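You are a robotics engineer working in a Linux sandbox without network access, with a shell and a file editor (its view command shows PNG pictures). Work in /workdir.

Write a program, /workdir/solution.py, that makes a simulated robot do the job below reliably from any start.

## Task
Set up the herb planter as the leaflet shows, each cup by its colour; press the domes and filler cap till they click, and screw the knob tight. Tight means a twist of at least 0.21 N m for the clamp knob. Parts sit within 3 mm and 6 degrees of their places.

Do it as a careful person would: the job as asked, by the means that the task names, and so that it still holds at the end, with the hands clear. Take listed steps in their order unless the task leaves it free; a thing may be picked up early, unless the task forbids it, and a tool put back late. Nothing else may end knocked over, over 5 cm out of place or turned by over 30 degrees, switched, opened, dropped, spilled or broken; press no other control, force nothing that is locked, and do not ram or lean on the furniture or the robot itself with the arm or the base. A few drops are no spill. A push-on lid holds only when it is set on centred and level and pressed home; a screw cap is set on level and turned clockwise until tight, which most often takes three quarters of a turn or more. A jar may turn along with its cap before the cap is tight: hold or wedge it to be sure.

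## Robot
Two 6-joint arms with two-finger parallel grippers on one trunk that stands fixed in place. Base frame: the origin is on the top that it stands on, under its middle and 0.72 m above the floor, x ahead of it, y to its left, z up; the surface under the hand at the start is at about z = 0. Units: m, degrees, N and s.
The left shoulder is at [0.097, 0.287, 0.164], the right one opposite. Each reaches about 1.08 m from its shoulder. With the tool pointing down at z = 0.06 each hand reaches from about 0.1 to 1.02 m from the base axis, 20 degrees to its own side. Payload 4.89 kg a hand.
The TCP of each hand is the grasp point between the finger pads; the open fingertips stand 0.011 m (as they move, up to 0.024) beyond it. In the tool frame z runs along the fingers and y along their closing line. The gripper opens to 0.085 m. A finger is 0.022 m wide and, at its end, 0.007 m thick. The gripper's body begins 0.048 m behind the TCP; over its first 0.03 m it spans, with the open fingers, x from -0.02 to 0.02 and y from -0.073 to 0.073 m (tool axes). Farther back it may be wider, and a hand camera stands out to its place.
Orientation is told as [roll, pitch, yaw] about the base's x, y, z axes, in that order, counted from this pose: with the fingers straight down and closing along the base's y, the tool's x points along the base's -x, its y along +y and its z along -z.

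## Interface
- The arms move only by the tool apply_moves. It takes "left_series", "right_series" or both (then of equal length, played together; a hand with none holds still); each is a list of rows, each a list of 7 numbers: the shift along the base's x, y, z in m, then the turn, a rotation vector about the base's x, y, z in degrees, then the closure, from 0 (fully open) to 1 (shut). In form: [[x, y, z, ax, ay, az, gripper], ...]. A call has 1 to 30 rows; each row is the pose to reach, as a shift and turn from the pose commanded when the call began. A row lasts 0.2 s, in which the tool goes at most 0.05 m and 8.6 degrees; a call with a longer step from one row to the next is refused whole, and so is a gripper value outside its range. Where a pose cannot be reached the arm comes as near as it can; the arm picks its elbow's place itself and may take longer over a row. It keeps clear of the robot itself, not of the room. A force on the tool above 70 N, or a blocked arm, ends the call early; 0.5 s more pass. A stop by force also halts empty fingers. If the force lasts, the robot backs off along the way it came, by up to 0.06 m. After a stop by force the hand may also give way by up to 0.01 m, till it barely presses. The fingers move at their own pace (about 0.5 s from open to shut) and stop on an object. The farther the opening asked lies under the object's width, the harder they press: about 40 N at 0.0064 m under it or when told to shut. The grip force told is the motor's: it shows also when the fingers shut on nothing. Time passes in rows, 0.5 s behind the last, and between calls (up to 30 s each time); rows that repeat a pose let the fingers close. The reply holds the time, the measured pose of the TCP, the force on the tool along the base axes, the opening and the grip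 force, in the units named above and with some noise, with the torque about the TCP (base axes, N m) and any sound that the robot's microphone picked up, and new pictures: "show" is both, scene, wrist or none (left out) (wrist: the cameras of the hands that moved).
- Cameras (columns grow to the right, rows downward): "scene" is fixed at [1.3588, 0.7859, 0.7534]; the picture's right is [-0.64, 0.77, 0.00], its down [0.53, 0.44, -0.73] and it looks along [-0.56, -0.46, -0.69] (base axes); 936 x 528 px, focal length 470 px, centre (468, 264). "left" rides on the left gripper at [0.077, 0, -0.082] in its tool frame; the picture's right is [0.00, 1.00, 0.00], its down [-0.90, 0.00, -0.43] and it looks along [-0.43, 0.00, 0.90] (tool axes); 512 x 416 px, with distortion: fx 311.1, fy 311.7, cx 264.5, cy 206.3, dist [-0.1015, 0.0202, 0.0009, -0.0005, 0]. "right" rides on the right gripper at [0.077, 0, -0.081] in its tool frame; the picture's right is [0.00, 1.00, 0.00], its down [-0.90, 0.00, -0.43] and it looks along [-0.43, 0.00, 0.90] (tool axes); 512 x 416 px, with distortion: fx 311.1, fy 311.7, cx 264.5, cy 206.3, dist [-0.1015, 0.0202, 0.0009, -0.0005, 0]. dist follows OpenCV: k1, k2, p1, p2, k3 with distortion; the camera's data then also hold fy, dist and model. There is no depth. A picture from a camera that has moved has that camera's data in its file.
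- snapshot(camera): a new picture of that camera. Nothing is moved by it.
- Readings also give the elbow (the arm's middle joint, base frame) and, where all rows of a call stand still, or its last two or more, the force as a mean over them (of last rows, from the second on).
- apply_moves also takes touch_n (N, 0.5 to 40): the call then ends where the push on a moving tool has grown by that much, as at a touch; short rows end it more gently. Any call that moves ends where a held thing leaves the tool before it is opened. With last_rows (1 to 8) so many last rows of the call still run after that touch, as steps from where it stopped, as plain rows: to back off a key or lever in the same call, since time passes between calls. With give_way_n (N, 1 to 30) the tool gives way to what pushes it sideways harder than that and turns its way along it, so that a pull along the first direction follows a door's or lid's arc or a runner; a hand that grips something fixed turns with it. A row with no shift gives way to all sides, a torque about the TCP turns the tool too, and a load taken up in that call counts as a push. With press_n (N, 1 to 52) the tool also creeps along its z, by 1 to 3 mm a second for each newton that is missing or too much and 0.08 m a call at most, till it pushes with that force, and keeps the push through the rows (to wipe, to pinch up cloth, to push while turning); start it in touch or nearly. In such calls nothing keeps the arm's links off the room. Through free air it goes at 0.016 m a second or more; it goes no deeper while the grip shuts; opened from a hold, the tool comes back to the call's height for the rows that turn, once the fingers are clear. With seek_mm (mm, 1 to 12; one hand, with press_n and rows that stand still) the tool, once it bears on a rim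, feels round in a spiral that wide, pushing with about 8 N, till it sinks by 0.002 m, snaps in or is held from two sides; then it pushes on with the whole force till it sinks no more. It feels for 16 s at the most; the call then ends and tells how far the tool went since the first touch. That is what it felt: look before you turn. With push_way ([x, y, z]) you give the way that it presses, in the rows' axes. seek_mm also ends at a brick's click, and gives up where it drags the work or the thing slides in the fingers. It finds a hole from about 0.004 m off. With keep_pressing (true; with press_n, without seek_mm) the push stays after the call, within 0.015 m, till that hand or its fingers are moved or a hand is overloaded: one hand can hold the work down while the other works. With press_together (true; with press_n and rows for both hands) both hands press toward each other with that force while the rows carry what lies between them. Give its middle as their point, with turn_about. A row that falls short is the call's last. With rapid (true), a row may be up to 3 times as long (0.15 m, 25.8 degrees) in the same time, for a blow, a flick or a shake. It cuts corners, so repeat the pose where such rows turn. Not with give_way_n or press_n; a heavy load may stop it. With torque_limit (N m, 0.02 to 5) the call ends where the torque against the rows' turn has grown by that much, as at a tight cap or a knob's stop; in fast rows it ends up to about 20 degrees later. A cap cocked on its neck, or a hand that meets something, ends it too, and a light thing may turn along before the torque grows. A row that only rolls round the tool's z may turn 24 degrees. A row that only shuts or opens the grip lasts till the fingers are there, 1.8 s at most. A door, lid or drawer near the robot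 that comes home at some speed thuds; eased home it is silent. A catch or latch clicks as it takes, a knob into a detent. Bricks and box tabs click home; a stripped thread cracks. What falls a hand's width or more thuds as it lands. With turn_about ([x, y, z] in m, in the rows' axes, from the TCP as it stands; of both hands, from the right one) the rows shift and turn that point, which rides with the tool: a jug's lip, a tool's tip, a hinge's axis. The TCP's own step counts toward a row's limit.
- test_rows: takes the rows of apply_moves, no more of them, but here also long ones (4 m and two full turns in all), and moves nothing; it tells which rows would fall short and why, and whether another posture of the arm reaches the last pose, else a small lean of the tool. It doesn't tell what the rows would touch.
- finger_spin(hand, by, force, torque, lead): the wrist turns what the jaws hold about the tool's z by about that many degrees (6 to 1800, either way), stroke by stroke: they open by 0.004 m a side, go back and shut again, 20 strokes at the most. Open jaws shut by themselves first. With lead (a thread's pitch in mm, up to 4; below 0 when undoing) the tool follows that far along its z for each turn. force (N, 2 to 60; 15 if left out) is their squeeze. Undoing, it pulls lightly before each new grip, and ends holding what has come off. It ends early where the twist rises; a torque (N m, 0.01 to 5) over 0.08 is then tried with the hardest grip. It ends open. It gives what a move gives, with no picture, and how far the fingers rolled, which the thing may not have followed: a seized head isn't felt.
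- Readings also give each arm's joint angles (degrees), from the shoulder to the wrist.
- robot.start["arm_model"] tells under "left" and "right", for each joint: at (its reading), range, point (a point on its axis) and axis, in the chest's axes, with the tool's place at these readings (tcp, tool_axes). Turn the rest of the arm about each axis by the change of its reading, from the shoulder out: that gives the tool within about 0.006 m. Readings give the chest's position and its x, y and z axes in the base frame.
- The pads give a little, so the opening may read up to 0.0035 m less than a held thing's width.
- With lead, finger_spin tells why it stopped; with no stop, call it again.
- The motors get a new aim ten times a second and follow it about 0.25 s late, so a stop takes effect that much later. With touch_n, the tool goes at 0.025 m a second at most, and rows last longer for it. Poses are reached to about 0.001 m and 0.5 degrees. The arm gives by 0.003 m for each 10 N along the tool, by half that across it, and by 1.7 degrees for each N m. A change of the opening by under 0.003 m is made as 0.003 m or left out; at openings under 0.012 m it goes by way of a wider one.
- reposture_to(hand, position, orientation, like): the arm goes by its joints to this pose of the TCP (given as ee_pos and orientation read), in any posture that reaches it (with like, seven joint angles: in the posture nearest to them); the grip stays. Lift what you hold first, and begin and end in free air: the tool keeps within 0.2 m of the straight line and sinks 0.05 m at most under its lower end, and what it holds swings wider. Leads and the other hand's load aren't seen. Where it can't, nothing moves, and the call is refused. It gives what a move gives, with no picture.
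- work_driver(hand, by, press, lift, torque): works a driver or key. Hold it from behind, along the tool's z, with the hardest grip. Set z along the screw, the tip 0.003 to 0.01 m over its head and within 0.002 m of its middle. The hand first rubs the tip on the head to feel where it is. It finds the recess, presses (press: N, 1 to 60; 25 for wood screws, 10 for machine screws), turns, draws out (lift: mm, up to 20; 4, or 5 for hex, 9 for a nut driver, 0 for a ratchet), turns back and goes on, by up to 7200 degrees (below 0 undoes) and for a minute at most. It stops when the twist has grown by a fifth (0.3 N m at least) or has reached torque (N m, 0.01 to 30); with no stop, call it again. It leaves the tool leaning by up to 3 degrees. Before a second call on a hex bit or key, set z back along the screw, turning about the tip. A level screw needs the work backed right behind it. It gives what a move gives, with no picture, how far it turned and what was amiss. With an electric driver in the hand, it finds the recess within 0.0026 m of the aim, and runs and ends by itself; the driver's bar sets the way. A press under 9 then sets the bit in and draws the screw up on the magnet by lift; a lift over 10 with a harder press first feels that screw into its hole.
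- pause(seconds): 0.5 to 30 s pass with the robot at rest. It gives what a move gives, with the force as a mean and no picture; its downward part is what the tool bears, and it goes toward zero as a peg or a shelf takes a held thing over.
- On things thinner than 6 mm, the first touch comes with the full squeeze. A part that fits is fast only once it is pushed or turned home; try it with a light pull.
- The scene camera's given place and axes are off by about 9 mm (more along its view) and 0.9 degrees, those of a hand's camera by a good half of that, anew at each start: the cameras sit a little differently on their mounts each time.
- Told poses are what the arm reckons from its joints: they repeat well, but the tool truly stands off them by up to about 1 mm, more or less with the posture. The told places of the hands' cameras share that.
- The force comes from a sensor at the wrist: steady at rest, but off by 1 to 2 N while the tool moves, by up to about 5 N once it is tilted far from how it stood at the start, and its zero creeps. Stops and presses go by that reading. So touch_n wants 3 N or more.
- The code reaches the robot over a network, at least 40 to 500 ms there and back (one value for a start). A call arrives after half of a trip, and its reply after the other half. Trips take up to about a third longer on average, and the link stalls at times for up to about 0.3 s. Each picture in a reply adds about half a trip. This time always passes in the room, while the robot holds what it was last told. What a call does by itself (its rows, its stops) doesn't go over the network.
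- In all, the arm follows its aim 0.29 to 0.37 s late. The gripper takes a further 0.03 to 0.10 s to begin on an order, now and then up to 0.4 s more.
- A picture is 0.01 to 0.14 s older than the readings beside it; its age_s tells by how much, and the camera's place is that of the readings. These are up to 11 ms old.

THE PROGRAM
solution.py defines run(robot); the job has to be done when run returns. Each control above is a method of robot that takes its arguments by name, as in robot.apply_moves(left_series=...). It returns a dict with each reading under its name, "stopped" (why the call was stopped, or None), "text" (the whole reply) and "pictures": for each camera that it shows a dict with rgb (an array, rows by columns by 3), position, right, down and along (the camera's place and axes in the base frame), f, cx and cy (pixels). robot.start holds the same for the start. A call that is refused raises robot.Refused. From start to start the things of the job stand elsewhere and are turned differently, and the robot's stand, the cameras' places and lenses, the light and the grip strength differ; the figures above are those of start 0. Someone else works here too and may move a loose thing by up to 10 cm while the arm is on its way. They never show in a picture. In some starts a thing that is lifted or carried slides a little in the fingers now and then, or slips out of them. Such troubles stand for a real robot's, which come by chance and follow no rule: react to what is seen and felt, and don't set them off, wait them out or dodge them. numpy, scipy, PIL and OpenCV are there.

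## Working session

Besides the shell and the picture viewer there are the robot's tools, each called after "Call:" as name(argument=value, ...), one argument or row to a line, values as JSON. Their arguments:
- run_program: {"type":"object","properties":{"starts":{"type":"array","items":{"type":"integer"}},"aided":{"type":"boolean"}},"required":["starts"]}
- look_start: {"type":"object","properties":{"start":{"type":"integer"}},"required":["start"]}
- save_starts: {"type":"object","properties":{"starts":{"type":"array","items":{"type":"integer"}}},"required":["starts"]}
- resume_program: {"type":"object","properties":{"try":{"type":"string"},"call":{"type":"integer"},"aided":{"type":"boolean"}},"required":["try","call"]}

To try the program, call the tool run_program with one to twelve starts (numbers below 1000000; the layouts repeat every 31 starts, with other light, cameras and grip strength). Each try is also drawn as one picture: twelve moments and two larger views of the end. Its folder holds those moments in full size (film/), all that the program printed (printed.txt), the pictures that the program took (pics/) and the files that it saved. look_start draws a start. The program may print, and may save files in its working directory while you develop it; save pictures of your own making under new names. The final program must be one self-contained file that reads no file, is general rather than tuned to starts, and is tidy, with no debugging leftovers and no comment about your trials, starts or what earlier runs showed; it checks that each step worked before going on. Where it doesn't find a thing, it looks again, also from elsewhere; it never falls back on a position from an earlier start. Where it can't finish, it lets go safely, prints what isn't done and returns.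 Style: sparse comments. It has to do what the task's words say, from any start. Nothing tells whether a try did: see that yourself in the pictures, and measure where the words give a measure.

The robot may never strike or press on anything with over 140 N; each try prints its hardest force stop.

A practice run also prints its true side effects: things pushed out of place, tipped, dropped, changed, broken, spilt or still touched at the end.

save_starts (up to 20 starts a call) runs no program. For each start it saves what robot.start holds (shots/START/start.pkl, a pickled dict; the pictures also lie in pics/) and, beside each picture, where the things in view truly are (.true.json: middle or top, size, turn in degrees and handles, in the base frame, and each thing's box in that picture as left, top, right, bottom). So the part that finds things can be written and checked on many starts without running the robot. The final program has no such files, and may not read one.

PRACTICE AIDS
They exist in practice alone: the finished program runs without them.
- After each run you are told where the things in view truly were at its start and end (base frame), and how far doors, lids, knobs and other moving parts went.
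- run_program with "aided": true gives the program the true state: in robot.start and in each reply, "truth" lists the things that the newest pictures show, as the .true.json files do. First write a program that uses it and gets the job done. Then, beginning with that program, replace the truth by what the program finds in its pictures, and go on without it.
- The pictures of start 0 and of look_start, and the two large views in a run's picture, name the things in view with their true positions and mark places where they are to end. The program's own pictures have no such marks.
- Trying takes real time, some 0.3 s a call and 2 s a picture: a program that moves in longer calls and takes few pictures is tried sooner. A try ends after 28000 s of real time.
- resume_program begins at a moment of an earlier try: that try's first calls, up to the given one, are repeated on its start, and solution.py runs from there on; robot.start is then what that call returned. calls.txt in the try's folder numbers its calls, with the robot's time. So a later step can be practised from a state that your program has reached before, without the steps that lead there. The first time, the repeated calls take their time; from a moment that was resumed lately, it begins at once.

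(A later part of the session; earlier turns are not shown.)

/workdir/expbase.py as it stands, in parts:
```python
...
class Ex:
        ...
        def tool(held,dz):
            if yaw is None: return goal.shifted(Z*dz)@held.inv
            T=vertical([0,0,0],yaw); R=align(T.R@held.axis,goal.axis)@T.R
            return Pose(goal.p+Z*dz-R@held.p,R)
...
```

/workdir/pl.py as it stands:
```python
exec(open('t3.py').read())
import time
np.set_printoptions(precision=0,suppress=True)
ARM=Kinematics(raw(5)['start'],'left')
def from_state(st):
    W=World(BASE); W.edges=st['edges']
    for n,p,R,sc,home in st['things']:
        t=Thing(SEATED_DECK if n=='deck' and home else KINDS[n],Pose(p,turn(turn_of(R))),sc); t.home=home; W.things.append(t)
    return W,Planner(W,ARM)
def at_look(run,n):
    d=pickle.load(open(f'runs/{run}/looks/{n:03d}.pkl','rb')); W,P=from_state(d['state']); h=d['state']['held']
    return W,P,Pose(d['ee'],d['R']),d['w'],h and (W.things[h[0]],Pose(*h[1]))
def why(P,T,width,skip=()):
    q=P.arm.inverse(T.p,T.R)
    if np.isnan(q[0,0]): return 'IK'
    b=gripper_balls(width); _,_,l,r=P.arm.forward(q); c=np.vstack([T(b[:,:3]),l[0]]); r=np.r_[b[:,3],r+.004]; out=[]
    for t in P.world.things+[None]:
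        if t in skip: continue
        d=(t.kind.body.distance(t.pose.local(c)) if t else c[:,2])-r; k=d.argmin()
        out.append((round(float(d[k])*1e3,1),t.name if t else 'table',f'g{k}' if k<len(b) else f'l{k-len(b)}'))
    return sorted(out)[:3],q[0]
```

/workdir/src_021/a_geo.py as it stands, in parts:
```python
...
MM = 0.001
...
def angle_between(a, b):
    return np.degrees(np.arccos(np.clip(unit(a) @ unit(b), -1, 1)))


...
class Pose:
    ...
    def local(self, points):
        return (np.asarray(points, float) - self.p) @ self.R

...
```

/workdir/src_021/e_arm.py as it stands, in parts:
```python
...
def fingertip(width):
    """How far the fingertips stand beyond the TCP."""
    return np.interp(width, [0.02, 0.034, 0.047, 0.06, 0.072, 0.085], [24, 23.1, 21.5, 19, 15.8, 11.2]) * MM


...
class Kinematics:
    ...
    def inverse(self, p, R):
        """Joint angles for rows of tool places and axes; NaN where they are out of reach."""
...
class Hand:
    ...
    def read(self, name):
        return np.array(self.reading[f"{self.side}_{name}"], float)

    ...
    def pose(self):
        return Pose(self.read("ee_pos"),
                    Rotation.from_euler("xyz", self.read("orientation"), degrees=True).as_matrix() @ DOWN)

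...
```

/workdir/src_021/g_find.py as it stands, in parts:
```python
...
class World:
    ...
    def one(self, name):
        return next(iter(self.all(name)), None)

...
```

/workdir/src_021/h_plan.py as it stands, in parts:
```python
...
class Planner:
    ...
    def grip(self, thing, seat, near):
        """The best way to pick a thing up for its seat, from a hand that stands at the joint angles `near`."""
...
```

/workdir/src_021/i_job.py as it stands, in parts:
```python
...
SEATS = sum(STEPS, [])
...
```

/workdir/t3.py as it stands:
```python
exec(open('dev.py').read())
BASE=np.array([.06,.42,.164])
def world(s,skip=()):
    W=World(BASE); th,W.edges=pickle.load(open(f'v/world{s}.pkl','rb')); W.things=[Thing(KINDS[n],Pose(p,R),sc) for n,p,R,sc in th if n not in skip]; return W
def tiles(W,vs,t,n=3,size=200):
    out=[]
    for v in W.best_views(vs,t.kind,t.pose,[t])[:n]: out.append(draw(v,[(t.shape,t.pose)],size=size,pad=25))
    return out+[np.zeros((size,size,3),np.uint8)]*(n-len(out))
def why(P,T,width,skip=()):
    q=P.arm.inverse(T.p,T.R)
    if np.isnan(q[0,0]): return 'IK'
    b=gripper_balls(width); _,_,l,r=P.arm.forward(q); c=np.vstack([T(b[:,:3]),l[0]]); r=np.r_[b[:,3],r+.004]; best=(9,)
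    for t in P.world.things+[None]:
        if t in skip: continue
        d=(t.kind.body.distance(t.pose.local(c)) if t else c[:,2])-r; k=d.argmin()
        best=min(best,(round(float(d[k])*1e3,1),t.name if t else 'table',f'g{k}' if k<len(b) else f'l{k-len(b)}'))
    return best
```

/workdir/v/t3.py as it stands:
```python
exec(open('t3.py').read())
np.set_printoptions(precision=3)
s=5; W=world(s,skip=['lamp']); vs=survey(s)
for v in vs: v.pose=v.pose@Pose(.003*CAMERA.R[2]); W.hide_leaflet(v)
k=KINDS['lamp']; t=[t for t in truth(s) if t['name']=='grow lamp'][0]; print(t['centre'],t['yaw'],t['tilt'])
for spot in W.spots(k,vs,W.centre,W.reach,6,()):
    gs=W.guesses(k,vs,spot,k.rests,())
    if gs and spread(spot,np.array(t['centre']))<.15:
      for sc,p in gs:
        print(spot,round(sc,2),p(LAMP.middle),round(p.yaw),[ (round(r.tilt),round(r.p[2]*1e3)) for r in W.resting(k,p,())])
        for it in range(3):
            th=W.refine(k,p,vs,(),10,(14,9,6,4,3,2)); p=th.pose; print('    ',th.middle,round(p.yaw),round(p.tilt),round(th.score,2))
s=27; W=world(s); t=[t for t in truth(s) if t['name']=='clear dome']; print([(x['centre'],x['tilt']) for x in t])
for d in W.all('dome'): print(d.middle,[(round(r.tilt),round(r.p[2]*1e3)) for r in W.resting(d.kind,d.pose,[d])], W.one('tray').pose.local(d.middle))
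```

```bash
cd /workdir && cat v/probe.py; cat runs/020*/printed.txt | head -70; cat > v/t94.py <<'EOF'
exec(open('pl.py').read())
np.set_printoptions(precision=1,suppress=True)
for run,n in [('021_start236',k) for k in (400,414,428,458,472,486)]:
    W,P,T,w,h=at_look(run,n); t=W.one('stick'); q=ARM.inverse(T.p,T.R)[0]
    g=P.grip(t,SEATS[14],q); print(n,'hover',T.p/MM,g.hover.p/MM,'up in tool',(g.tool.R[2]).round(2).tolist(),'tilt',angle_between(g.tool.axis,-Z).round(),'z',g.tool.p[2].round(4),g.opening,why(P,g.tool,g.opening,[t]), t.pose.local(g.tool.p+fingertip(g.opening)*g.tool.axis)/MM)
EOF
python v/t94.py; python lk.py 1 3 021_start236:400,428,458:stick
```

```text
def note(*a): print(*a)
def run(robot):
    import pickle
    np.set_printoptions(precision=2, suppress=True, linewidth=200)
    robot.start.setdefault("arm_model", pickle.load(open("/workdir/arm_model.pkl", "rb")))
    hand = Hand(robot, "left"); hand.aim_at(0.0334)
    print(hand.read("joint angles"), hand.read("elbow"), hand.width, hand.read("force"), hand.read("moment"))
    start = hand.pose
    hand.follow([start] * 3); f0, m0 = hand.read("force"), hand.read("moment")
    for d in np.arange(3, 80, 3):
        hand.follow([start @ Pose(d * MM * Z)] * 3)
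        f, m = (hand.read("force") - f0) @ start.R, (hand.read("moment") - m0) @ start.R
        print(d, start.local(hand.pose.p) / MM, f, m, np.cross(f, m) / (f @ f + 1e-9) / MM, hand.said[:80])
    robot.snapshot(camera="scene"); robot.snapshot(camera="left")
[ -9.9  25.2   0.  112.  162.5  70.1 144.5] [0.24 0.44 0.55] 0.0331 [ 0.   0.1 -0.8] [-0.06 -0.05 -0.01]
3 [0.28 0.33 3.  ] [-0.04  0.1  -0.26] [-0.01  0.01 -0.  ] [10.62 21.63  6.66] 
6 [-0.76 -0.36  6.12] [ 0.    0.68 -0.35] [ 0.1  -0.01  0.  ] [  -6.13  -57.97 -113.69] 
9 [0.41 0.47 9.08] [-0.31  0.1   0.16] [-0.    0.03 -0.03] [-60.25 -63.27 -73.78] 
12 [ 0.24 -0.33 11.56] [-0.42 -0.43  0.21] [-0.06  0.06 -0.03] [  -2.81  -59.73 -131.09] 
15 [ 0.08 -0.07 14.75] [ 0.01  0.17 -0.93] [ 0.    0.01 -0.02] [ 1.28 -3.03 -0.53] 
18 [-0.12 -0.06 18.4 ] [ 0.37 -0.06 -0.01] [-0.02 -0.06 -0.01] [   2.36   31.04 -158.12] 
21 [-0.06  0.21 20.79] [-0.23  0.49 -0.85] [ 0.05  0.02 -0.02] [  5.26 -44.56 -27.19] 
24 [ 0.13  0.37 23.73] [-0.28 -0.01 -0.65] [-0.03  0.03 -0.02] [ 43.96  30.71 -19.7 ] 
27 [ 0.8   0.07 26.27] [ 0.62  0.16 -3.03] [ 0.02 -0.19 -0.02] [-59.99  -5.3  -12.62] 
30 [ 0.95  0.15 27.65] [ 2.86  2.19 -9.04] [ 0.3  -0.65 -0.09] [-64.32 -26.13 -26.69] 
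33 [ 1.06 -0.17 28.89] [  6.55   2.72 -18.17] [ 0.48 -1.45 -0.09] [-69.74 -21.55 -28.39] 
36 [ 1.82  0.5  31.49] [ 11.06   4.69 -25.72] [ 0.8  -2.24 -0.11] [-72.2  -23.91 -35.41] 
39 [ 2.66 -0.32 33.18] [ 18.91   5.68 -37.32] [ 1.04 -3.47 -0.06] [-72.93 -21.12 -40.16] 
42 [-7.06  0.7  59.28] [ 2.01  4.49 -2.03] [ 0.53 -0.32 -0.2 ] [ -55.36  -23.56 -106.78] 
45 [-0.19 -1.18 45.41] [-0.45  1.13  0.43] [ 0.11  0.06 -0.  ] [-17.11  28.4  -92.02] 
48 [ 0.61 -0.02 48.26] [-0.11  0.96 -0.3 ] [ 0.12  0.01 -0.01] [  -3.15  -36.65 -115.13] 
51 [-0.48 -0.33 51.  ] [ 0.01  0.6  -0.46] [ 0.06 -0.   -0.01] [-13.13 -47.46 -61.98] 
54 [ 0.24  0.75 53.45] [-1.49 -0.21 -0.69] [-0.06  0.2  -0.02] [  51.19    1.96 -111.34] 
57 [-0.2  -0.61 57.06] [-0.03  0.14 -0.02] [-0.01 -0.03 -0.02] [-137.09  -18.62   91.43] 
60 [-0.14  0.43 60.75] [ 0.07  0.32 -0.42] [ 0.03 -0.01 -0.01] [-23.4  -34.8  -30.86] 
63 [ 0.02 -0.39 62.02] [ 0.3   0.36 -0.52] [ 0.02 -0.05 -0.01] [-65.04 -18.7  -50.  ] 
66 [ 0.57 -0.03 66.36] [-0.15  0.66 -0.79] [ 0.09  0.   -0.  ] [  0.62 -64.32 -53.81] 
69 [-0.65  0.91 69.37] [-0.67  0.42 -0.65] [ 0.06  0.07 -0.01] [ 37.98 -42.28 -66.25] 
72 [ 0.23 -0.5  71.44] [-0.19 -0.3  -0.24] [-0.06  0.02 -0.  ] [  35.42   79.86 -128.1 ] 
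75 [ 0.92 -0.35 72.46] [ 0.28  1.63 -7.23] [ 0.21 -0.35 -0.06] [-48.17 -27.93  -8.15] 
78 [ 0.52 -0.28 73.63] [  0.03   1.67 -18.22] [ 0.25 -0.89 -0.05] [-48.41 -13.82  -1.33] 
400 hover [647.6 216.7  98.3] [648.  217.1  97.5] up in tool [0.52, -0.0, -0.85] tilt 32.0 z 0.0292 0.0334 ([(2.2, 'pellet', 'g78'), (3.9, 'tank', 'g69'), (4.1, 'table', 'g45')], array([  2.9,  32.6, 115.8, 177. ,  76.2, 156.4])) [-0.6 -0.  52.1]
414 hover [647.3 216.5  96.9] [647.8 217.   97.5] up in tool [0.52, -0.0, -0.85] tilt 31.0 z 0.0292 0.0334 ([(2.1, 'pellet', 'g78'), (3.8, 'tank', 'g69'), (4.1, 'table', 'g45')], array([  2.9,  32.6, 115.8, 177.1,  76.3, 156.5])) [-0.6  0.  52.1]
428 hover [647.3 216.3  97.7] [647.5 216.8  97.5] up in tool [0.52, -0.0, -0.85] tilt 32.0 z 0.0293 0.0334 ([(2.1, 'pellet', 'g78'), (3.7, 'tank', 'g69'), (4.1, 'table', 'g46')], array([  3. ,  32.6, 115.9, 177.1,  76.3, 156.6])) [-0.6 -0.  52.1]
458 hover [703.1 251.1  96.3] [703.1 250.7  96.8] up in tool [0.52, 0.13, -0.85] tilt 32.0 z 0.0291 0.0334 ([(1.3, 'table', 'g16'), (3.7, 'dome', 'l38'), (16.3, 'dome', 'l38')], array([ -2.1,  36. , 107.6, 168.4,  68.7, 155.8])) [-0.5 -0.1 52.1]
472 hover [703.3 250.5  96.6] [703.  250.8  96.8] up in tool [0.52, 0.13, -0.85] tilt 32.0 z 0.0291 0.0334 ([(1.3, 'table', 'g16'), (3.8, 'dome', 'l38'), (16.4, 'dome', 'l38')], array([ -2.1,  36. , 107.6, 168.4,  68.7, 155.8])) [-0.5 -0.1 52.1]
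486 hover [703.9 250.7  95.9] [703.2 250.8  96.8] up in tool [0.52, 0.13, -0.85] tilt 32.0 z 0.0291 0.0334 ([(1.3, 'table', 'g16'), (3.9, 'dome', 'l38'), (16.5, 'dome', 'l38')], array([ -2.2,  36. , 107.6, 168.3,  68.6, 155.7])) [-0.5 -0.1 52.1]
```

View /workdir/v/m.png

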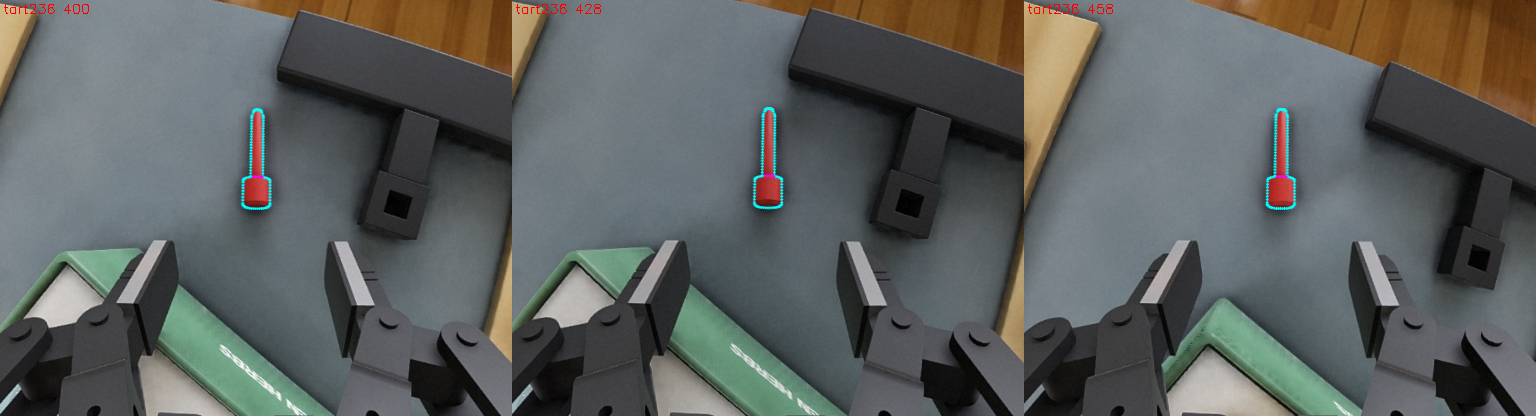

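```bash
cd /workdir && wc -l src/*.py && cat build.sh && cat devrun.py && ls runs | tail -15
```

```text
   198 src/a_geo.py
   134 src/b_shape.py
   107 src/c_parts.py
    83 src/d_fit.py
   181 src/e_arm.py
    42 src/f_see.py
   506 src/g_find.py
   352 src/h_plan.py
   637 src/i_job.py
  2240 total
#!/bin/bash
cd /workdir; cat src/*.py "$@" > solution.py


import os, pickle, sys, time, traceback
np.set_printoptions(precision=1, suppress=True, linewidth=200)
JOB, LOG = None, open("log.txt", "a")
class Counted:
    def __init__(self, robot, n=0): self._r, self.n, self.t, self.last = robot, n, 0, None
    def __getattr__(self, name):
        f = getattr(self._r, name)
        if name in ("start", "Refused") or not callable(f): return f
        def g(**k):
            r = f(**k); self.n += 1; self.t = r.get("time_s", self.t)
            if name == "snapshot": self.last = r["pictures"][k["camera"]]
            if name == "snapshot" and JOB:
                os.makedirs("looks", exist_ok=True)
                pickle.dump(dict(pic=self.last, ee=JOB.hand.pose.p, R=JOB.hand.pose.R, w=JOB.hand.width, state=state(JOB)), open(f"looks/{self.n:03d}.pkl", "wb"))
            heard = [l for l in r.get("text", "").splitlines() if l.startswith("heard")]
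            if heard: note(*heard)
            return r
        return g
def note(*a):
    print(f"{JOB.robot.n} {JOB.robot.t:.0f}s" if JOB else "", *a, flush=True, file=LOG)
def pr(p): return p and (p.p, p.R)
def state(j):
    return dict(n=j.robot.n, mount=pr(j.mount), grey=j.grey, edges=j.world.edges, leaf=pr(j.leaflet_place), closure=j.hand.closure,
                things=[(t.name, t.pose.p, t.pose.R, t.score, t.home) for t in j.world.things], held=j.held and (j.world.things.index(j.held[0]), pr(j.held[1])))
def restore(j, s):
    j.mount, j.grey, j.world.edges, j.leaflet_place, j.hand.closure = Pose(*s["mount"]), s["grey"], s["edges"], s["leaf"] and Pose(*s["leaf"]), s["closure"]
    j.world.things = []
    for n, p, R, sc, home in s["things"]:
        t = Thing(SEATED_DECK if n == "deck" and home else KINDS[n], Pose(p, turn(turn_of(R))), sc); t.home = home; j.world.things.append(t)
real_run, real_init, real_do, real_survey = run, Job.__init__, Job.do, Job.survey
RESUME = None
ONLY = None
INJECT = {}
real_lower, real_aimed = Job.lower, Job.aimed
def injected(self, seat):
    rng = np.random.default_rng(self.robot.n); size = INJECT.get(seat.part, 0) if self.tries == 1 else 0
    off = size * MM * about_z(rng.uniform(0, 360)) @ X; yaw = rng.choice([0, 0.15, -0.3]) * (seat.part == "deck" and size > 0)
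    if size: note("inject", off / MM, yaw)
    self.aimed = lambda s: Pose(real_aimed(self, s).p + off, about_z(yaw) @ real_aimed(self, s).R)
    try: real_lower(self, seat)
    finally: del self.aimed
Job.lower = injected
def run(robot):
    global RESUME
    if robot.start.get("time_s", 0) > 1:
        RESUME = pickle.load(open(open("/workdir/resume.txt").read().strip(), "rb"))
        robot.start.setdefault("arm_model", pickle.load(open("/workdir/arm_model.pkl", "rb")))
    def init(self, r):
        global JOB
        real_init(self, r); JOB = self
    def do(self, seat, early=False):
        k = SEATS.index(seat)
        if RESUME and k < RESUME["k"] or ONLY and k not in ONLY: return True
        pickle.dump(dict(state(self), k=k), open(f"state{k}{'e' * early}.pkl", "wb")); note("==== STEP", 15.5 if early else k, seat.part, f"cpu {time.process_time():.0f}")
        return real_do(self, seat, early)
    Job.__init__, Job.do = init, do
    if RESUME: Job.survey = lambda self: restore(self, RESUME)
    try:
        real_run(Counted(robot, RESUME["n"] if RESUME else 0))
    except Exception:
        traceback.print_exc(file=LOG); print("CRASH")
    note("END", f"cpu {time.process_time():.0f}")
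019_start208
019_start209
020_start205
021_start210
021_start211
021_start212
021_start213
021_start214
021_start215
021_start216
021_start217
021_start219
021_start222
021_start231
021_start236
```

```bash
cd /workdir && cat src/e_arm.py
```

```text
# ---------------------------------------------------------------- arm and gripper

FULL_OPENING = 0.0853
CAMERA = Pose([0.0772, -0.0008, -0.0818], np.array([[0, 1, 0], [-0.9027, 0, -0.4302], [-0.4302, 0, 0.9027]]).T)


def fingertip(width):
    """How far the fingertips stand beyond the TCP."""
    return np.interp(width, [0.02, 0.034, 0.047, 0.06, 0.072, 0.085], [24, 23.1, 21.5, 19, 15.8, 11.2]) * MM


def fingers(width):
    """What the hand's own camera sees of the gripper."""
    half, tip, solids = width / 2 / MM, fingertip(width) / MM - 1.5, [box(-16, 16, -38, 38, -70, -52)]
    for x, inner, outer, back, front in ((11, 0, 7, 38, 0), (9, 0, 13, 45, 8), (14, 0, 22, 50, 33),
                                         (16, 0, 32, 75, 46)):
        for low, high in ((half + inner, half + outer), (-half - outer, -half - inner)):
            solids.append(box(-x, x, low, high, tip - back, tip - front))
    return Shape(solids, step=100)


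def beads(a, b, radius, count):
    return [(*p, radius) for p in np.linspace(a, b, count)]


def gripper_balls(width):
    half, tip, balls = width / 2 / MM, fingertip(width) / MM, []
    for s in (-1, 1):
        for x in (-7.5, 0, 7.5):
            balls += beads((x, s * (half + 3.5), tip - 3.8), (x, s * (half + 3.5), tip - 31), 3.8, 5)
        balls += [(x, s * (half + y), tip - 1.5, 1.6) for x in (-9.7, 9.7) for y in (1.6, 5.5)]
        balls += beads((0, s * (half + 5), tip - 15), (0, s * (half + 5), tip - 35), 7.5, 3)
        for x in (-9, 9):
            balls += beads((x, s * (half + 8), tip - 46), (x, s * (half + 23), tip - 50), 11, 2)
            balls += beads((x, s * (half / 2 + 38), tip - 70), (x, s * 45, -88), 14, 2)
    balls += [(*point, 13) for point in circle(46, -89, n=16) / MM]
    balls += [(0, 0, -86, 39), (0, 0, -115, 55), (0, 0, -150, 50), (77, 0, -93, 30), (50, 0, -108, 24)]
    return np.array(balls) * MM


class Kinematics:
    """Closed-form model of one arm; the right arm is the left one mirrored."""

    def __init__(self, start, side):
        model = start["arm_model"][side]
        points = np.array(model["point"] + [model["tcp"]])[[0, 1, 3, 4, 5, 6, 7]]
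        self.sign = 1 if side == "left" else -1
        self.base = points[0] + start["chest position"] if "chest position" in start else points[0] + 0.164 * Z
        self.limits = np.array(model["range"])[[0, 1, 3, 4, 5, 6]] + [[2, -2]]
        self.limits[2, 0] = 12
        self.shoulder, self.upper, self.fore, self.wrist, self.side, self.palm = 0.138, 0.425, 0.392, 0.1, 0.134, 0.242

    def plane(self, swing):
        zero = np.zeros_like(swing)
        return (np.stack([np.cos(swing), np.sin(swing), zero], -1),
                np.stack([-np.sin(swing), np.cos(swing), zero], -1) * self.sign)

    def forward(self, joints):
        """Tool places and axes, and balls that cover the links, for rows of joint angles."""
        q = np.radians(np.atleast_2d(joints))
        ahead, left = self.plane(-self.sign * q[:, 0])

        def leaning(angle):
            return np.sin(angle)[:, None] * ahead + np.cos(angle)[:, None] * Z

        pitch = q[:, 1] + q[:, 2] - q[:, 3] + np.pi / 2
        elbow = self.base + self.upper * leaning(q[:, 1])
        wrist = elbow + self.fore * leaning(q[:, 1] + q[:, 2])
        link, second = leaning(pitch), wrist - self.side * left
        z = np.sin(q[:, 4:5]) * leaning(pitch + np.pi / 2) - np.cos(q[:, 4:5]) * left
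        spin = self.sign * q[:, 5:6]
        x = -np.cos(spin) * link + np.sin(spin) * np.cross(z, link)
        third, neck = second + self.wrist * link, elbow - 0.09 * leaning(q[:, 1])
        parts = [(self.base - 0.158 * left, self.base - 0.11 * left, 0.057, 2),
                 (self.base - self.shoulder * left, neck - self.shoulder * left, 0.05, 12),
                 (neck - self.shoulder * left, elbow - self.shoulder * left, 0.069, 4),
                 (elbow - 0.15 * left, elbow - 0.02 * left, 0.06, 4), (elbow, wrist, 0.043, 11),
                 (wrist + 0.025 * left, second, 0.05, 5), (second - 0.03 * link, third, 0.05, 4),
                 (third - 0.03 * z, third + 0.02 * z, 0.05, 2), (third + 0.05 * z, third + 0.08 * z, 0.044, 2)]
        centres = np.concatenate([np.linspace(a, b, n, axis=1) for a, b, _, n in parts], 1)
        radii = np.concatenate([np.full(n, r) for _, _, r, n in parts])
        return third + self.palm * z, np.stack([x, np.cross(z, x), z], -1), centres, radii

    def inverse(self, p, R):
        """Joint angles for rows of tool places and axes; NaN where they are out of reach."""
        p, R = np.reshape(p, (-1, 3)), np.reshape(R, (-1, 3, 3))
        z = R[:, :, 2]
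        third = p - self.palm * z - self.base
        with np.errstate(invalid="ignore"):
            swing = np.arctan2(third[:, 1], third[:, 0]) + self.sign * np.arcsin(self.side / spread(third, 0))
            ahead, left = self.plane(swing)
            link = np.cross(z, left) * self.sign
            link /= np.linalg.norm(link, axis=1, keepdims=True)
            wrist = third - self.wrist * link
            out, up = np.sum(wrist * ahead, 1), wrist[:, 2]
            bend = np.arccos((out ** 2 + up ** 2 - self.upper ** 2 - self.fore ** 2) / (2 * self.upper * self.fore))
            lift = np.arctan2(out, up) - np.arctan2(self.fore * np.sin(bend), self.upper + self.fore * np.cos(bend))
            pitch = np.arctan2(np.sum(link * ahead, 1), link[:, 2])
            spin = np.arctan2(np.sum(R[:, :, 0] * np.cross(z, link), 1), -np.sum(R[:, :, 0] * link, 1))
            q = np.degrees(np.stack([-self.sign * swing, lift, bend, lift + bend - pitch + np.pi / 2,
                                     np.arccos(-np.sum(z * left, 1)), self.sign * spin], 1))
        q[:, 3] = (q[:, 3] + 76) % 360 - 76
        good = ((q >= self.limits[:, 0]) & (q <= self.limits[:, 1])).all(1) & (np.abs(q[:, 4] - 90) < 70)
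        q[~good] = np.nan
        return q


class Hand:
    def __init__(self, robot, side):
        self.robot, self.side, self.reading, self.closure = robot, side, robot.start, 0.0
        self.sounds = []
        self.arm = Kinematics(robot.start, side)

    def read(self, name):
        return np.array(self.reading[f"{self.side}_{name}"], float)

    @property
    def pose(self):
        return Pose(self.read("ee_pos"),
                    Rotation.from_euler("xyz", self.read("orientation"), degrees=True).as_matrix() @ DOWN)

    @property
    def joints(self):
        return self.read("joint angles")[[0, 1, 3, 4, 5, 6]]

    @property
    def width(self):
        return float(self.read("gripper_width"))

    @property
    def aperture(self):
        return (1 - self.closure) * FULL_OPENING

    @property
    def said(self):
        """The lines of the last reply that aren't readings."""
        return " ".join(line for line in self.reading["text"].splitlines()
                        if not line.startswith(("left", "right", "chest", "time_s")))

    @property
    def clicked(self):
        """Whether a click has been heard since `sounds` was cleared, and no pop after it."""
        return next((sound != "pop" for sound in self.sounds[::-1] if sound in ("snap", "click", "pop")), False)

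    def holds(self, width):
        return self.width > 0.55 * width and self.read("gripper_force") > 1

    def call(self, control, **options):
        self.reading = getattr(self.robot, control)(**options)
        self.sounds += re.findall(r"\w+", " ".join(re.findall(r"heard:(.*)", self.reading["text"])))
        return self.reading

    def follow(self, poses, **options):
        """Plays a list of closely spaced poses; returns why it was stopped, if it was."""
        origin, poses = self.pose, list(poses)
        while poses:
            rows = []
            while poses and len(rows) < 30:
                last = poses.pop(0)
                rows.append([*map(float, last.p - origin.p), *map(float, turn_of(last.R @ origin.R.T)), self.closure])
                if np.linalg.norm(rows[-1][3:6]) > 165:
                    break
            if self.call("apply_moves", **{f"{self.side}_series": rows}, show="none", **options)["stopped"]:
                return self.reading["stopped"]
            origin = last
        return None

    def aim_at(self, width):
        """Sets the opening that the fingers take with the next move."""
        self.closure = float(np.clip(1 - width / FULL_OPENING, 0, 1))

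    def open_to(self, width):
        self.aim_at(width)
        self.call("apply_moves", **{f"{self.side}_series": [[0.0] * 6 + [self.closure]]}, show="none")


def between(a, b, step=0.04):
    count = max(np.linalg.norm(b.p - a.p) / step, np.linalg.norm(turn_of(b.R @ a.R.T)) / 8, 1)
    return [a.toward(b, t) for t in np.linspace(0, 1, int(np.ceil(count)) + 1)[1:]]
```

```bash
cd /workdir && cat src/h_plan.py
```

```text
# ---------------------------------------------------------------- planning

HOVER, LIFT, FAR = 0.08, 0.045, 0.05
PILLARS = Shape([lathe((70, 0), (70, 900), x=0, y=0)], step=900)


class Seat:
    """Where a part belongs, in the frame of the thing that takes it (lengths in mm).

    depth: how far it goes in; pitch: the most that the tool may lean on it; drop: how early it may be let go;
    clicks: it has to be pressed home; peek: from where over the rim it is aimed; feel: the push to seek it with."""

    def __init__(self, part, host, place, depth, pitch=0, drop=0, clicks=False, peek=(0, 0, 25), feel=0):
        self.part, self.host, self.place, self.pitch, self.clicks, self.feel = part, host, place, pitch, clicks, feel
        self.depth, self.drop, self.peek = depth * MM, drop * MM, np.array(peek) * MM


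class Grip:
    """A tool pose on a thing, its width there and the opening to come with; direct: it can go to its seat so held."""

    def __init__(self, tool, point, width, opening, seat, direct, cost):
        self.tool, self.point, self.width, self.opening = tool, point, width, opening
        self.seat, self.direct, self.cost, self.hover = seat, direct, cost, tool @ Pose(-HOVER * Z)


def holds(kind):
    """Ways to hold a thing, in its own frame: places, axes, grip points, widths and how poor each is."""
    rows = []
    for point, width, bite, line in kind.grips:
        lines = circle(1000, 0, n=48) if line is None else np.array([line, -line])
        pitches = np.arange(-180, 180, 7.5)
        y = np.repeat(lines, len(pitches), 0)
        z = turn(y * np.tile(pitches, len(lines))[:, None]) @ (X if y[0, 2] else -Z)
        x, ones = np.cross(y, z), np.ones(len(y))
        blind = x[:, :2] @ point[:2] > 1  # The camera would be on the far side from the seat.
        for slide, depth, cost in ((0, bite, 0), (0, 3.5, 5), (5, 4, 8), (-5, 4, 8), (7, 2.5, 25), (-7, 2.5, 25)):
            p = (point + slide * x + depth * z) * MM - fingertip(width * MM) * z
            rows.append((p, np.stack([x, y, z], -1), np.outer(ones, point) * MM, ones * width * MM,
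                         cost + 30 * blind + 40 * (point != kind.grips[0][0])))
    return [np.concatenate(column) for column in zip(*rows)]


def stack(poses):
    return np.array([pose.p for pose in poses]), np.array([pose.R for pose in poses])


def degrees_of(cosine):
    return np.degrees(np.arccos(np.clip(cosine, -1, 1)))


class Planner:
    def __init__(self, world, arm):
        self.world, self.arm = world, arm
        self.blocked, self.leaflet_margin = [], 0
        self.own_base = Shape([lathe((85, 0), (85, 240), x=arm.base[0] / MM, y=arm.base[1] / MM)], step=900)

    def gaps(self, centres, radii, skip=(), extra=()):
        """For each row of balls, the least gap to the table and the things, up to FAR."""
        radii = np.broadcast_to(radii, centres.shape[:-1])
        gap = np.minimum(centres[..., 2] - radii, FAR)
        bodies = [(t.kind.body, t.pose) for t in self.world.things if t not in skip]
        for body, pose in bodies + [(shape, Pose()) for shape in extra]:
            local = pose.local(centres)
            outside = np.maximum(np.abs(local - body.middle) - np.ptp(body.corners, axis=0) / 2, 0)
            bound = np.sqrt(np.sum(outside ** 2, -1)) - radii
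            near = bound < gap
            if near.any():
                gap[near] = np.minimum(gap[near], np.maximum(bound[near], body.distance(local[near]) - radii[near]))
        return gap.min(-1)

    def room(self, p, R, width, skip=(), held=None):
        """The gap that arm, gripper and load keep in each of these tool poses; -1 where it is out of reach."""
        p, R = np.reshape(p, (-1, 3)), np.reshape(R, (-1, 3, 3))
        joints = self.arm.inverse(p, R)
        room, good = np.full(len(p), -1.0), np.flatnonzero(~np.isnan(joints[:, 0]))
        balls, leaflets = gripper_balls(width), self.world.all("leaflet")
        others = [thing for thing in self.world.things if thing not in leaflets]
        if held:
            thing, hold = held
            skip = [*skip, thing]
            balls = np.vstack([balls, np.c_[hold(thing.shape.outline), np.zeros(len(thing.shape.outline))]])
        for rows in np.array_split(good, len(good) // 250 + 1) if len(good) else ():
            centres = np.einsum("nij,mj->nmi", R[rows], balls[:, :3]) + p[rows, None]
            _, _, links, radii = self.arm.forward(joints[rows])
            room[rows] = np.min([self.gaps(centres, balls[:, 3], skip, (PILLARS, self.own_base)),
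                                 self.gaps(links, radii + 0.004, leaflets + ([held[0]] if held else [])),
                                 self.gaps(links, radii + self.leaflet_margin, others)], 0)
        for blocked in self.blocked:
            room[good] = np.minimum(room[good], (np.abs(joints[good] - blocked)[:, :5].max(1) - 2) / 300)
        return room

    def room_along(self, p, R, ways, width, skip=()):
        """The least gap over shifted copies of tool poses."""
        return np.min([self.room(p + way, R, width, skip) for way in ways], 0)

    def aloft(self, bearing, radius, spin=0, lean=0):
        """A tool pose high over the table."""
        place = self.arm.base * [1, 1, 0] + about_z(bearing) @ [radius, 0, 0.34 if radius < 0.7 else 0.31]
        return Pose(place, about_z(bearing + spin) @ turn([0, -lean, 0]) @ DOWN)

    def goal(self, seat):
        """The pose of a part on its seat, also while what takes it isn't in place yet."""
        host = self.world.one(seat.host)
        if seat.host == "tank" or host and host.home:
            return host.pose @ seat.place
        return self.goal(next(other for other in SEATS if other.part == seat.host)) @ seat.place

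    def placing(self, thing, hold, width, seat, near, margin=0.001):
        """The best tool pose that puts a held thing on its seat, if there is one."""
        goal = self.goal(seat)
        p, R = stack([goal @ Pose(R=spin) @ hold.inv for spin in thing.kind.spins])
        ways = [Z * (seat.drop + rise) for rise in (0.003, seat.depth, seat.depth + HOVER)]
        room = self.room_along(p, R, ways, width + 0.01, [thing])
        twist = self.arm.inverse(p, R)[:, 5]
        cost = np.abs(twist - near[5]) / 20 + np.abs(twist) / 40 - np.minimum(room, 0.012) / MM
        best = np.argmin(np.where(room > margin, cost, np.inf))
        return Pose(p[best], R[best]) if room[best] > margin else None

    def can_do(self, thing, seat):
        """Whether the thing can be picked up, and its seat be reached with the plainest hold."""
        point, width, bite, line = thing.kind.grips[0]
        hold = Pose(np.array(point) * MM + (fingertip(width * MM) - bite * MM) * Z, about_z(90) @ DOWN).inv
        near = np.zeros(6)
        return self.placing(thing, hold, width * MM, seat, near) is not None and self.grip(thing, seat, near) is not None

    def grip(self, thing, seat, near):
        """The best way to pick a thing up for its seat, from a hand that stands at the joint angles `near`."""
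        pose = thing.kind.plain(thing.pose)
        p, R, points, widths, cost = holds(thing.kind)
        pitch = degrees_of(-R[:, 2, 2])
        p, R = pose(p), pose.R @ R
        tilt, roll = degrees_of(-R[:, 2, 2]), np.abs(90 - degrees_of(R[:, 2, 1]))
        joints = self.arm.inverse(p, R)
        stages = (pitch > seat.pitch + 1) * (1 + (pitch > 61 * thing.kind.stands) + (pitch > 136))
        cost = (cost + 100 * stages + 0.3 * tilt + np.maximum(tilt - 45, 0) + 0.8 * roll + 0.5 * pitch
                + np.abs(joints[:, 5] - near[5]) / 15 + np.maximum(np.abs(joints[:, 5]) - 150, 0) / 3
                + np.maximum(30 - joints[:, 2], 0))
        cost += 15 * sum((np.abs(R[:, :, 1] @ missed[:, 1]) > 0.9) & (R[:, :, 2] @ missed[:, 2] > 0.95)
                         for missed in thing.missed) ** 3
        order = np.flatnonzero((tilt < 76) & ~np.isnan(cost))
        order = order[np.argsort(cost[order])]
        best = (np.inf, None)
        for batch in np.array_split(order, len(order) // 80 + 1):
            if not len(batch) or cost[batch[0]] > best[0]:
                break
            options = []
            for width, spare in [(width, spare) for width in np.unique(widths[batch]) for spare in (0.016, 0.008)]:
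                rows, room = self.approachable(thing, p, R, batch[widths[batch] == width], width, width + spare)
                costs = cost[rows] + 8 * (spare < 0.01) + 2 * np.maximum(0.008 - room, 0) / MM
                options += zip(costs, rows, [width + spare] * len(rows))
            for total, k, opening in sorted(options):
                if total >= best[0]:
                    break
                tool = Pose(p[k], R[k])
                direct = not stages[k] and self.placing(thing, tool.inv @ pose, widths[k], seat, joints[k]) is not None
                total += 100 * (not stages[k] and not direct)
                if total < best[0]:
                    best = total, Grip(tool, pose(points[k]), widths[k], opening, seat, direct, total)
        return best[1]

    def approachable(self, thing, p, R, rows, width, opening):
        """Those rows of tool poses that the open hand can come to and the shut hand can lift from."""
        room = np.full(len(rows), FAR)
        for back, rise, size in ((0, 0, width), (0, 0, opening), (0.025, 0, opening), (0.05, 0, opening),
                                 (HOVER, 0, opening), (0, LIFT, width)):
            room = np.minimum(room, self.room(p[rows] - back * R[rows, :, 2] + rise * Z, R[rows], size, [thing]))
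            rows, room = rows[room > 0.001], room[room > 0.001]
        balls = gripper_balls(opening)
        centres = thing.pose.local(np.einsum("nij,mj->nmi", R[rows], balls[:, :3]) + p[rows, None])
        keep = (thing.shape.distance(centres) - balls[:, 3]).min(1, initial=1) > 0.001
        return rows[keep], room[keep]

    @contextlib.contextmanager
    def foreseeing(self, seat):
        """Lets the post and the lamp stand where they will by the time of a seat's step."""
        world, things = self.world, self.world.things
        world.things = things + [Thing(KINDS[s.part], self.goal(s)) for s in SEATS[-3:SEATS.index(seat)]
                                 if not any(thing.home for thing in world.all(s.part))]
        yield
        world.things = things

    def handy(self, seat):
        """Whether a part will be easy to take when its step has come."""
        thing = self.world.one(seat.part)
        if not (thing and thing.score):
            return False
        with self.foreseeing(seat):
            grip = self.grip(thing, seat, np.zeros(6))
        return bool(grip and grip.direct and (seat.part == "lamp" or spread(thing.middle, self.arm.base) < 0.82))

    def resting_places(self, thing, hold, width, here, near):
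        """Tool poses that set a held thing down on free ground, as upright as the grip allows."""
        world, kind = self.world, thing.kind
        xy = grid(world.centre, 0.5, 0.025).reshape(-1, 2)
        reach, size = spread(xy, self.arm.base[:2]), 0.03 + kind.shape.size / 2
        xy = xy[(world.inset(xy) > size + 0.02) & (reach > 0.42) & (reach < 0.8)]
        ground = world.ground(xy, 0.02, [thing])
        rim = world.ground(xy[:, None] + circle(size / MM, 0, n=8)[:, :2], 0.02, [thing])
        balls = with_height(xy, ground)[:, None] + np.outer([size + 0.001, size + 0.06], Z)
        gaps = self.gaps(balls, np.array([size, size + 0.03]), [thing])
        cost = spread(xy, here.p[:2]) + 2 * np.abs(spread(xy, self.arm.base[:2]) - 0.68)
        cost += 20 * ground
        cost[(gaps < 0) | (rim != ground[:, None]).any(1)] = np.inf
        upright = kind.stands and angle_between(hold.axis, -Z) < 62
        rests = kind.rests[:1] if upright else [rest for rest in kind.rests if abs(rest[2, 2]) < 0.5]
        turns = np.array([about_z(yaw) @ rest @ spin for rest in rests or kind.rests for spin in kind.spins
                          for yaw in (range(0, 360, 30) if kind.period or abs(rest[2, 2]) < 0.5 else [0])])
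        tools = turns @ hold.R.T
        tilt = degrees_of(-tools[:, 2, 2])
        turns, tilt = turns[tilt < tilt.min() + 8], tilt[tilt < tilt.min() + 8]
        while np.isfinite(cost.min()):
            k = cost.argmin()
            cost[spread(xy, xy[k]) < 0.04] = np.inf
            p, R = stack([kind.lying(turned, *xy[k], ground[k]) @ hold.inv for turned in turns])
            room = self.room_along(p, R, [0.003 * Z, HOVER * Z, -HOVER * R[:, :, 2]], width + 0.012, [thing])
            outward = turns[:, :2, 2] @ unit(xy[k] - self.arm.base[:2])
            swing = np.abs(self.arm.inverse(p, R)[:, 5] - near[5])
            poor = np.where(room > 0, tilt + 20 * outward + swing / 15 - np.minimum(room, 0.01) / MM, np.inf)
            if np.isfinite(poor.min()):
                yield Pose(p[poor.argmin()], R[poor.argmin()])

    def resting_place(self, thing, hold, width, here, near, seat):
        """Of the nearest resting places, one where the thing can be taken best for its seat."""
        kept, options = thing.pose, []
        for tool in itertools.islice(self.resting_places(thing, hold, width, here, near), 12):
            thing.pose = tool @ hold
            with self.foreseeing(seat):
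                grip = self.grip(thing, seat, self.arm.inverse(tool.p, tool.R)[0])
            options.append((grip.cost + 3 * len(options) if grip else np.inf, len(options), tool))
            if min(options)[0] < 3 * len(options) + (20 if thing.pose.tilt < 30 else 80 + 70 * thing.kind.stands):
                break
        thing.pose = kept
        note("resting", [round(float(o[0])) if o[0] < 1e9 else None for o in options])  # dev
        return min(options)[2] if options else None

    def viewpoint(self, point, distance, width, near, eyes=(), held=None):
        """A tool pose near the joint angles `near` from which the camera sees a point from a new side."""
        bearing = heading(point - self.arm.base)
        R = np.array([about_z(bearing) @ turn([0, -lean, 0]) @ about_z(spin) @ DOWN
                      for lean in (0, 15, 30, 45, -15) for spin in range(0, 360, 20)])
        eye = point - distance * R @ CAMERA.axis
        p = eye - R @ CAMERA.p
        room = self.room(p, R, width, held=held)
        cost = np.abs(self.arm.inverse(p, R) - near).max(1) + degrees_of((eye - point)[:, 2] / distance)
        cost += 2 * np.maximum(0.04 - room, 0) / MM
        cost += 300 * (self.gaps(np.linspace(point + 0.16 * (eye - point), eye, 25, axis=1), 0.0) < 0.004)
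        for other in eyes:
            cost += 8 * np.maximum(25 - degrees_of((eye - point) @ unit(other - point) / distance), 0)
        best = np.argmin(np.where(room > 0.012, cost, np.inf))
        return Pose(p[best], R[best]) if room[best] > 0.012 else None

    def leaflet_grip(self, leaflet, goal):
        """The most central pinch of the leaflet's top edge, in its frame, that can carry it to a goal."""
        down, start = -unit(LEAFLET_TOP), leaflet.pose
        across, grips, costs = np.cross(down, X), [], []
        for shift, lean, spin in itertools.product(range(-160, 161, 40), range(-60, 61, 15), (0, 180)):
            R = turn(lean * across) @ np.c_[X, across, down] @ about_z(spin)
            grips.append(Pose(LEAFLET_TOP + shift * MM * X + 0.012 * (down - R[:, 2]), R))
            costs.append(abs(shift) + abs(lean))
        room, twists = FAR, []
        for pose in (goal, start):
            leaflet.pose = pose
            p, R = stack([pose @ grip for grip in grips])
            room = np.minimum(room, self.room_along(p, R, [0 * Z, -LIFT * R[:, :, 2]], 0.035))
            twists.append(self.arm.inverse(p, R)[:, 5])
        costs += 20 * np.maximum(0.006 - room, 0) / MM
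        costs[(room < -0.002) | (np.ptp(twists, axis=0) > 90)] = np.inf
        return grips[costs.argmin()] if np.isfinite(costs.min()) else None

    def leaflet_fits(self, leaflet, pose):
        """Whether the leaflet would stand on the table there, touching nothing."""
        points = pose(LEAFLET.points)
        others = [t for t in self.world.things if t is not leaflet]
        gaps = [t.shape.distance(t.pose.local(points)).min() for t in others]
        gaps += [LEAFLET.distance(pose.local(t.pose(t.shape.outline))).min() for t in others]
        gaps += [shape.distance(points).min() - 0.02 for shape in (PILLARS, self.own_base)]
        return min(gaps) > 0.002 and self.world.inset(pose([0, 0.09, 0])) > 0

    def leaflet_goals(self, leaflet, jobs):
        """Places for the leaflet that free some of these parts: first those that free the most, then the nearest."""
        start, barred, goals = leaflet.pose, [job for job in jobs if not self.can_do(*job)], []
        with self.world.without(leaflet):
            barred = [job for job in barred if self.can_do(*job)]
        for way in [far * unit(d) for far in (0.02, 0.05, 0.08, 0.11, 0.14, 0.18) for d in (Y, Y + X, Y - X, X)]:
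            leaflet.pose, goal = start @ Pose(way), start @ Pose(way + 0.02 * unit(way))
            if self.leaflet_fits(leaflet, goal):
                goals.append((-sum(self.can_do(*job) for job in barred), len(goals), goal))
        leaflet.pose = start
        note("leaflet_goals", [t.name for t, _ in barred], [(g[0], start.local(g[2].p) / MM) for g in sorted(goals)[:3]])  # dev
        return [goal for freed, _, goal in sorted(goals) if freed]

    def obstacle(self, thing, seat):
        """The leaflet or the loose part that keeps a thing from being brought home, if one does."""
        if self.can_do(thing, seat):
            return None
        ends = [thing.middle, self.goal(seat).p]
        near = [t for t in self.world.loose() if t is not thing and spread(ends, t.middle).min() < 0.2]
        for suspect in near + self.world.all("leaflet"):
            with self.world.without(suspect):
                if self.can_do(thing, seat):
                    return suspect
        return None

    def path(self, start, goal, width, held, joints):
        """Poses from start to goal: the joints' own way, each pose raised as far as the things need."""
        ends = self.arm.inverse(*stack([start, goal]))
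        if np.isnan(ends[0, 0]):
            ends[0] = joints
        if np.isnan(ends).any():
            return None
        p, R, _, _ = self.arm.forward(np.linspace(*ends, 60))
        turns = Rotation.from_matrix(R[1:] @ R[:-1].swapaxes(1, 2)).magnitude()
        way = np.r_[0, np.cumsum(np.maximum(spread(p[1:], p[:-1]) / 0.025, turns / 0.13) + 1e-6)]
        shares = np.interp(np.linspace(0, way[-1], int(way[-1]) + 2), way, np.linspace(0, 1, 60))
        p, R, _, _ = self.arm.forward(ends[0] + np.outer(shares, ends[1] - ends[0]))
        levels = np.unique(np.r_[np.arange(0.06, 0.47, 0.02), start.p[2], goal.p[2]])
        places = with_height(np.repeat(p[:, None, :2], len(levels), 1), levels)
        room = self.room(places, np.repeat(R, len(levels), 0), width, held=held).reshape(len(p), -1)
        wanted = np.clip(held[0].shape.corners[:, 2].max() / 4 + 0.02, 0.03, FAR) if held else FAR
        toll = 1 + (10 * levels if held else 0) + (np.maximum(wanted - room, 0) / 0.005) ** 2
        first, last = np.searchsorted(levels, [start.p[2], goal.p[2]])
        toll[room < 0.002] *= 3
        toll[room < np.clip(min(room[0, first], room[-1, last]) - 0.001, -0.008, 0.002)] = np.inf
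        for column, level in ((0, first), (-1, last)):
            if room[column, level] > -1:
                tight = np.isinf(toll[column]) & (room[column] > -1) & (np.abs(levels - levels[level] - 0.02) < 0.021)
                toll[column, tight] = 600
        cells = cheapest(toll, levels, (0, first), (len(p) - 1, last))
        return cells and [Pose(places[cell], R[cell[0]]) for cell in cells[1:-1]] + [goal]


def cheapest(toll, levels, start, goal):
    """The cheapest way through a table of columns and levels."""
    queue, came = [(0.0, start, None)], {}
    while queue:
        total, cell, before = heapq.heappop(queue)
        if cell in came:
            continue
        came[cell] = before
        if cell == goal:
            cells = [cell]
            while came[cells[-1]]:
                cells.append(came[cells[-1]])
            return cells[::-1]
        for across, up in ((1, 0), (1, 1), (1, -1), (0, 1), (0, -1)):
            column, level = cell[0] + across, cell[1] + up
            if column < len(toll) and 0 <= level < len(levels) and np.isfinite(toll[column, level]):
                length = np.hypot(across, (levels[level] - levels[cell[1]]) / 0.02)
                heapq.heappush(queue, (total + length * toll[column, level], (column, level), cell))
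    return None
```

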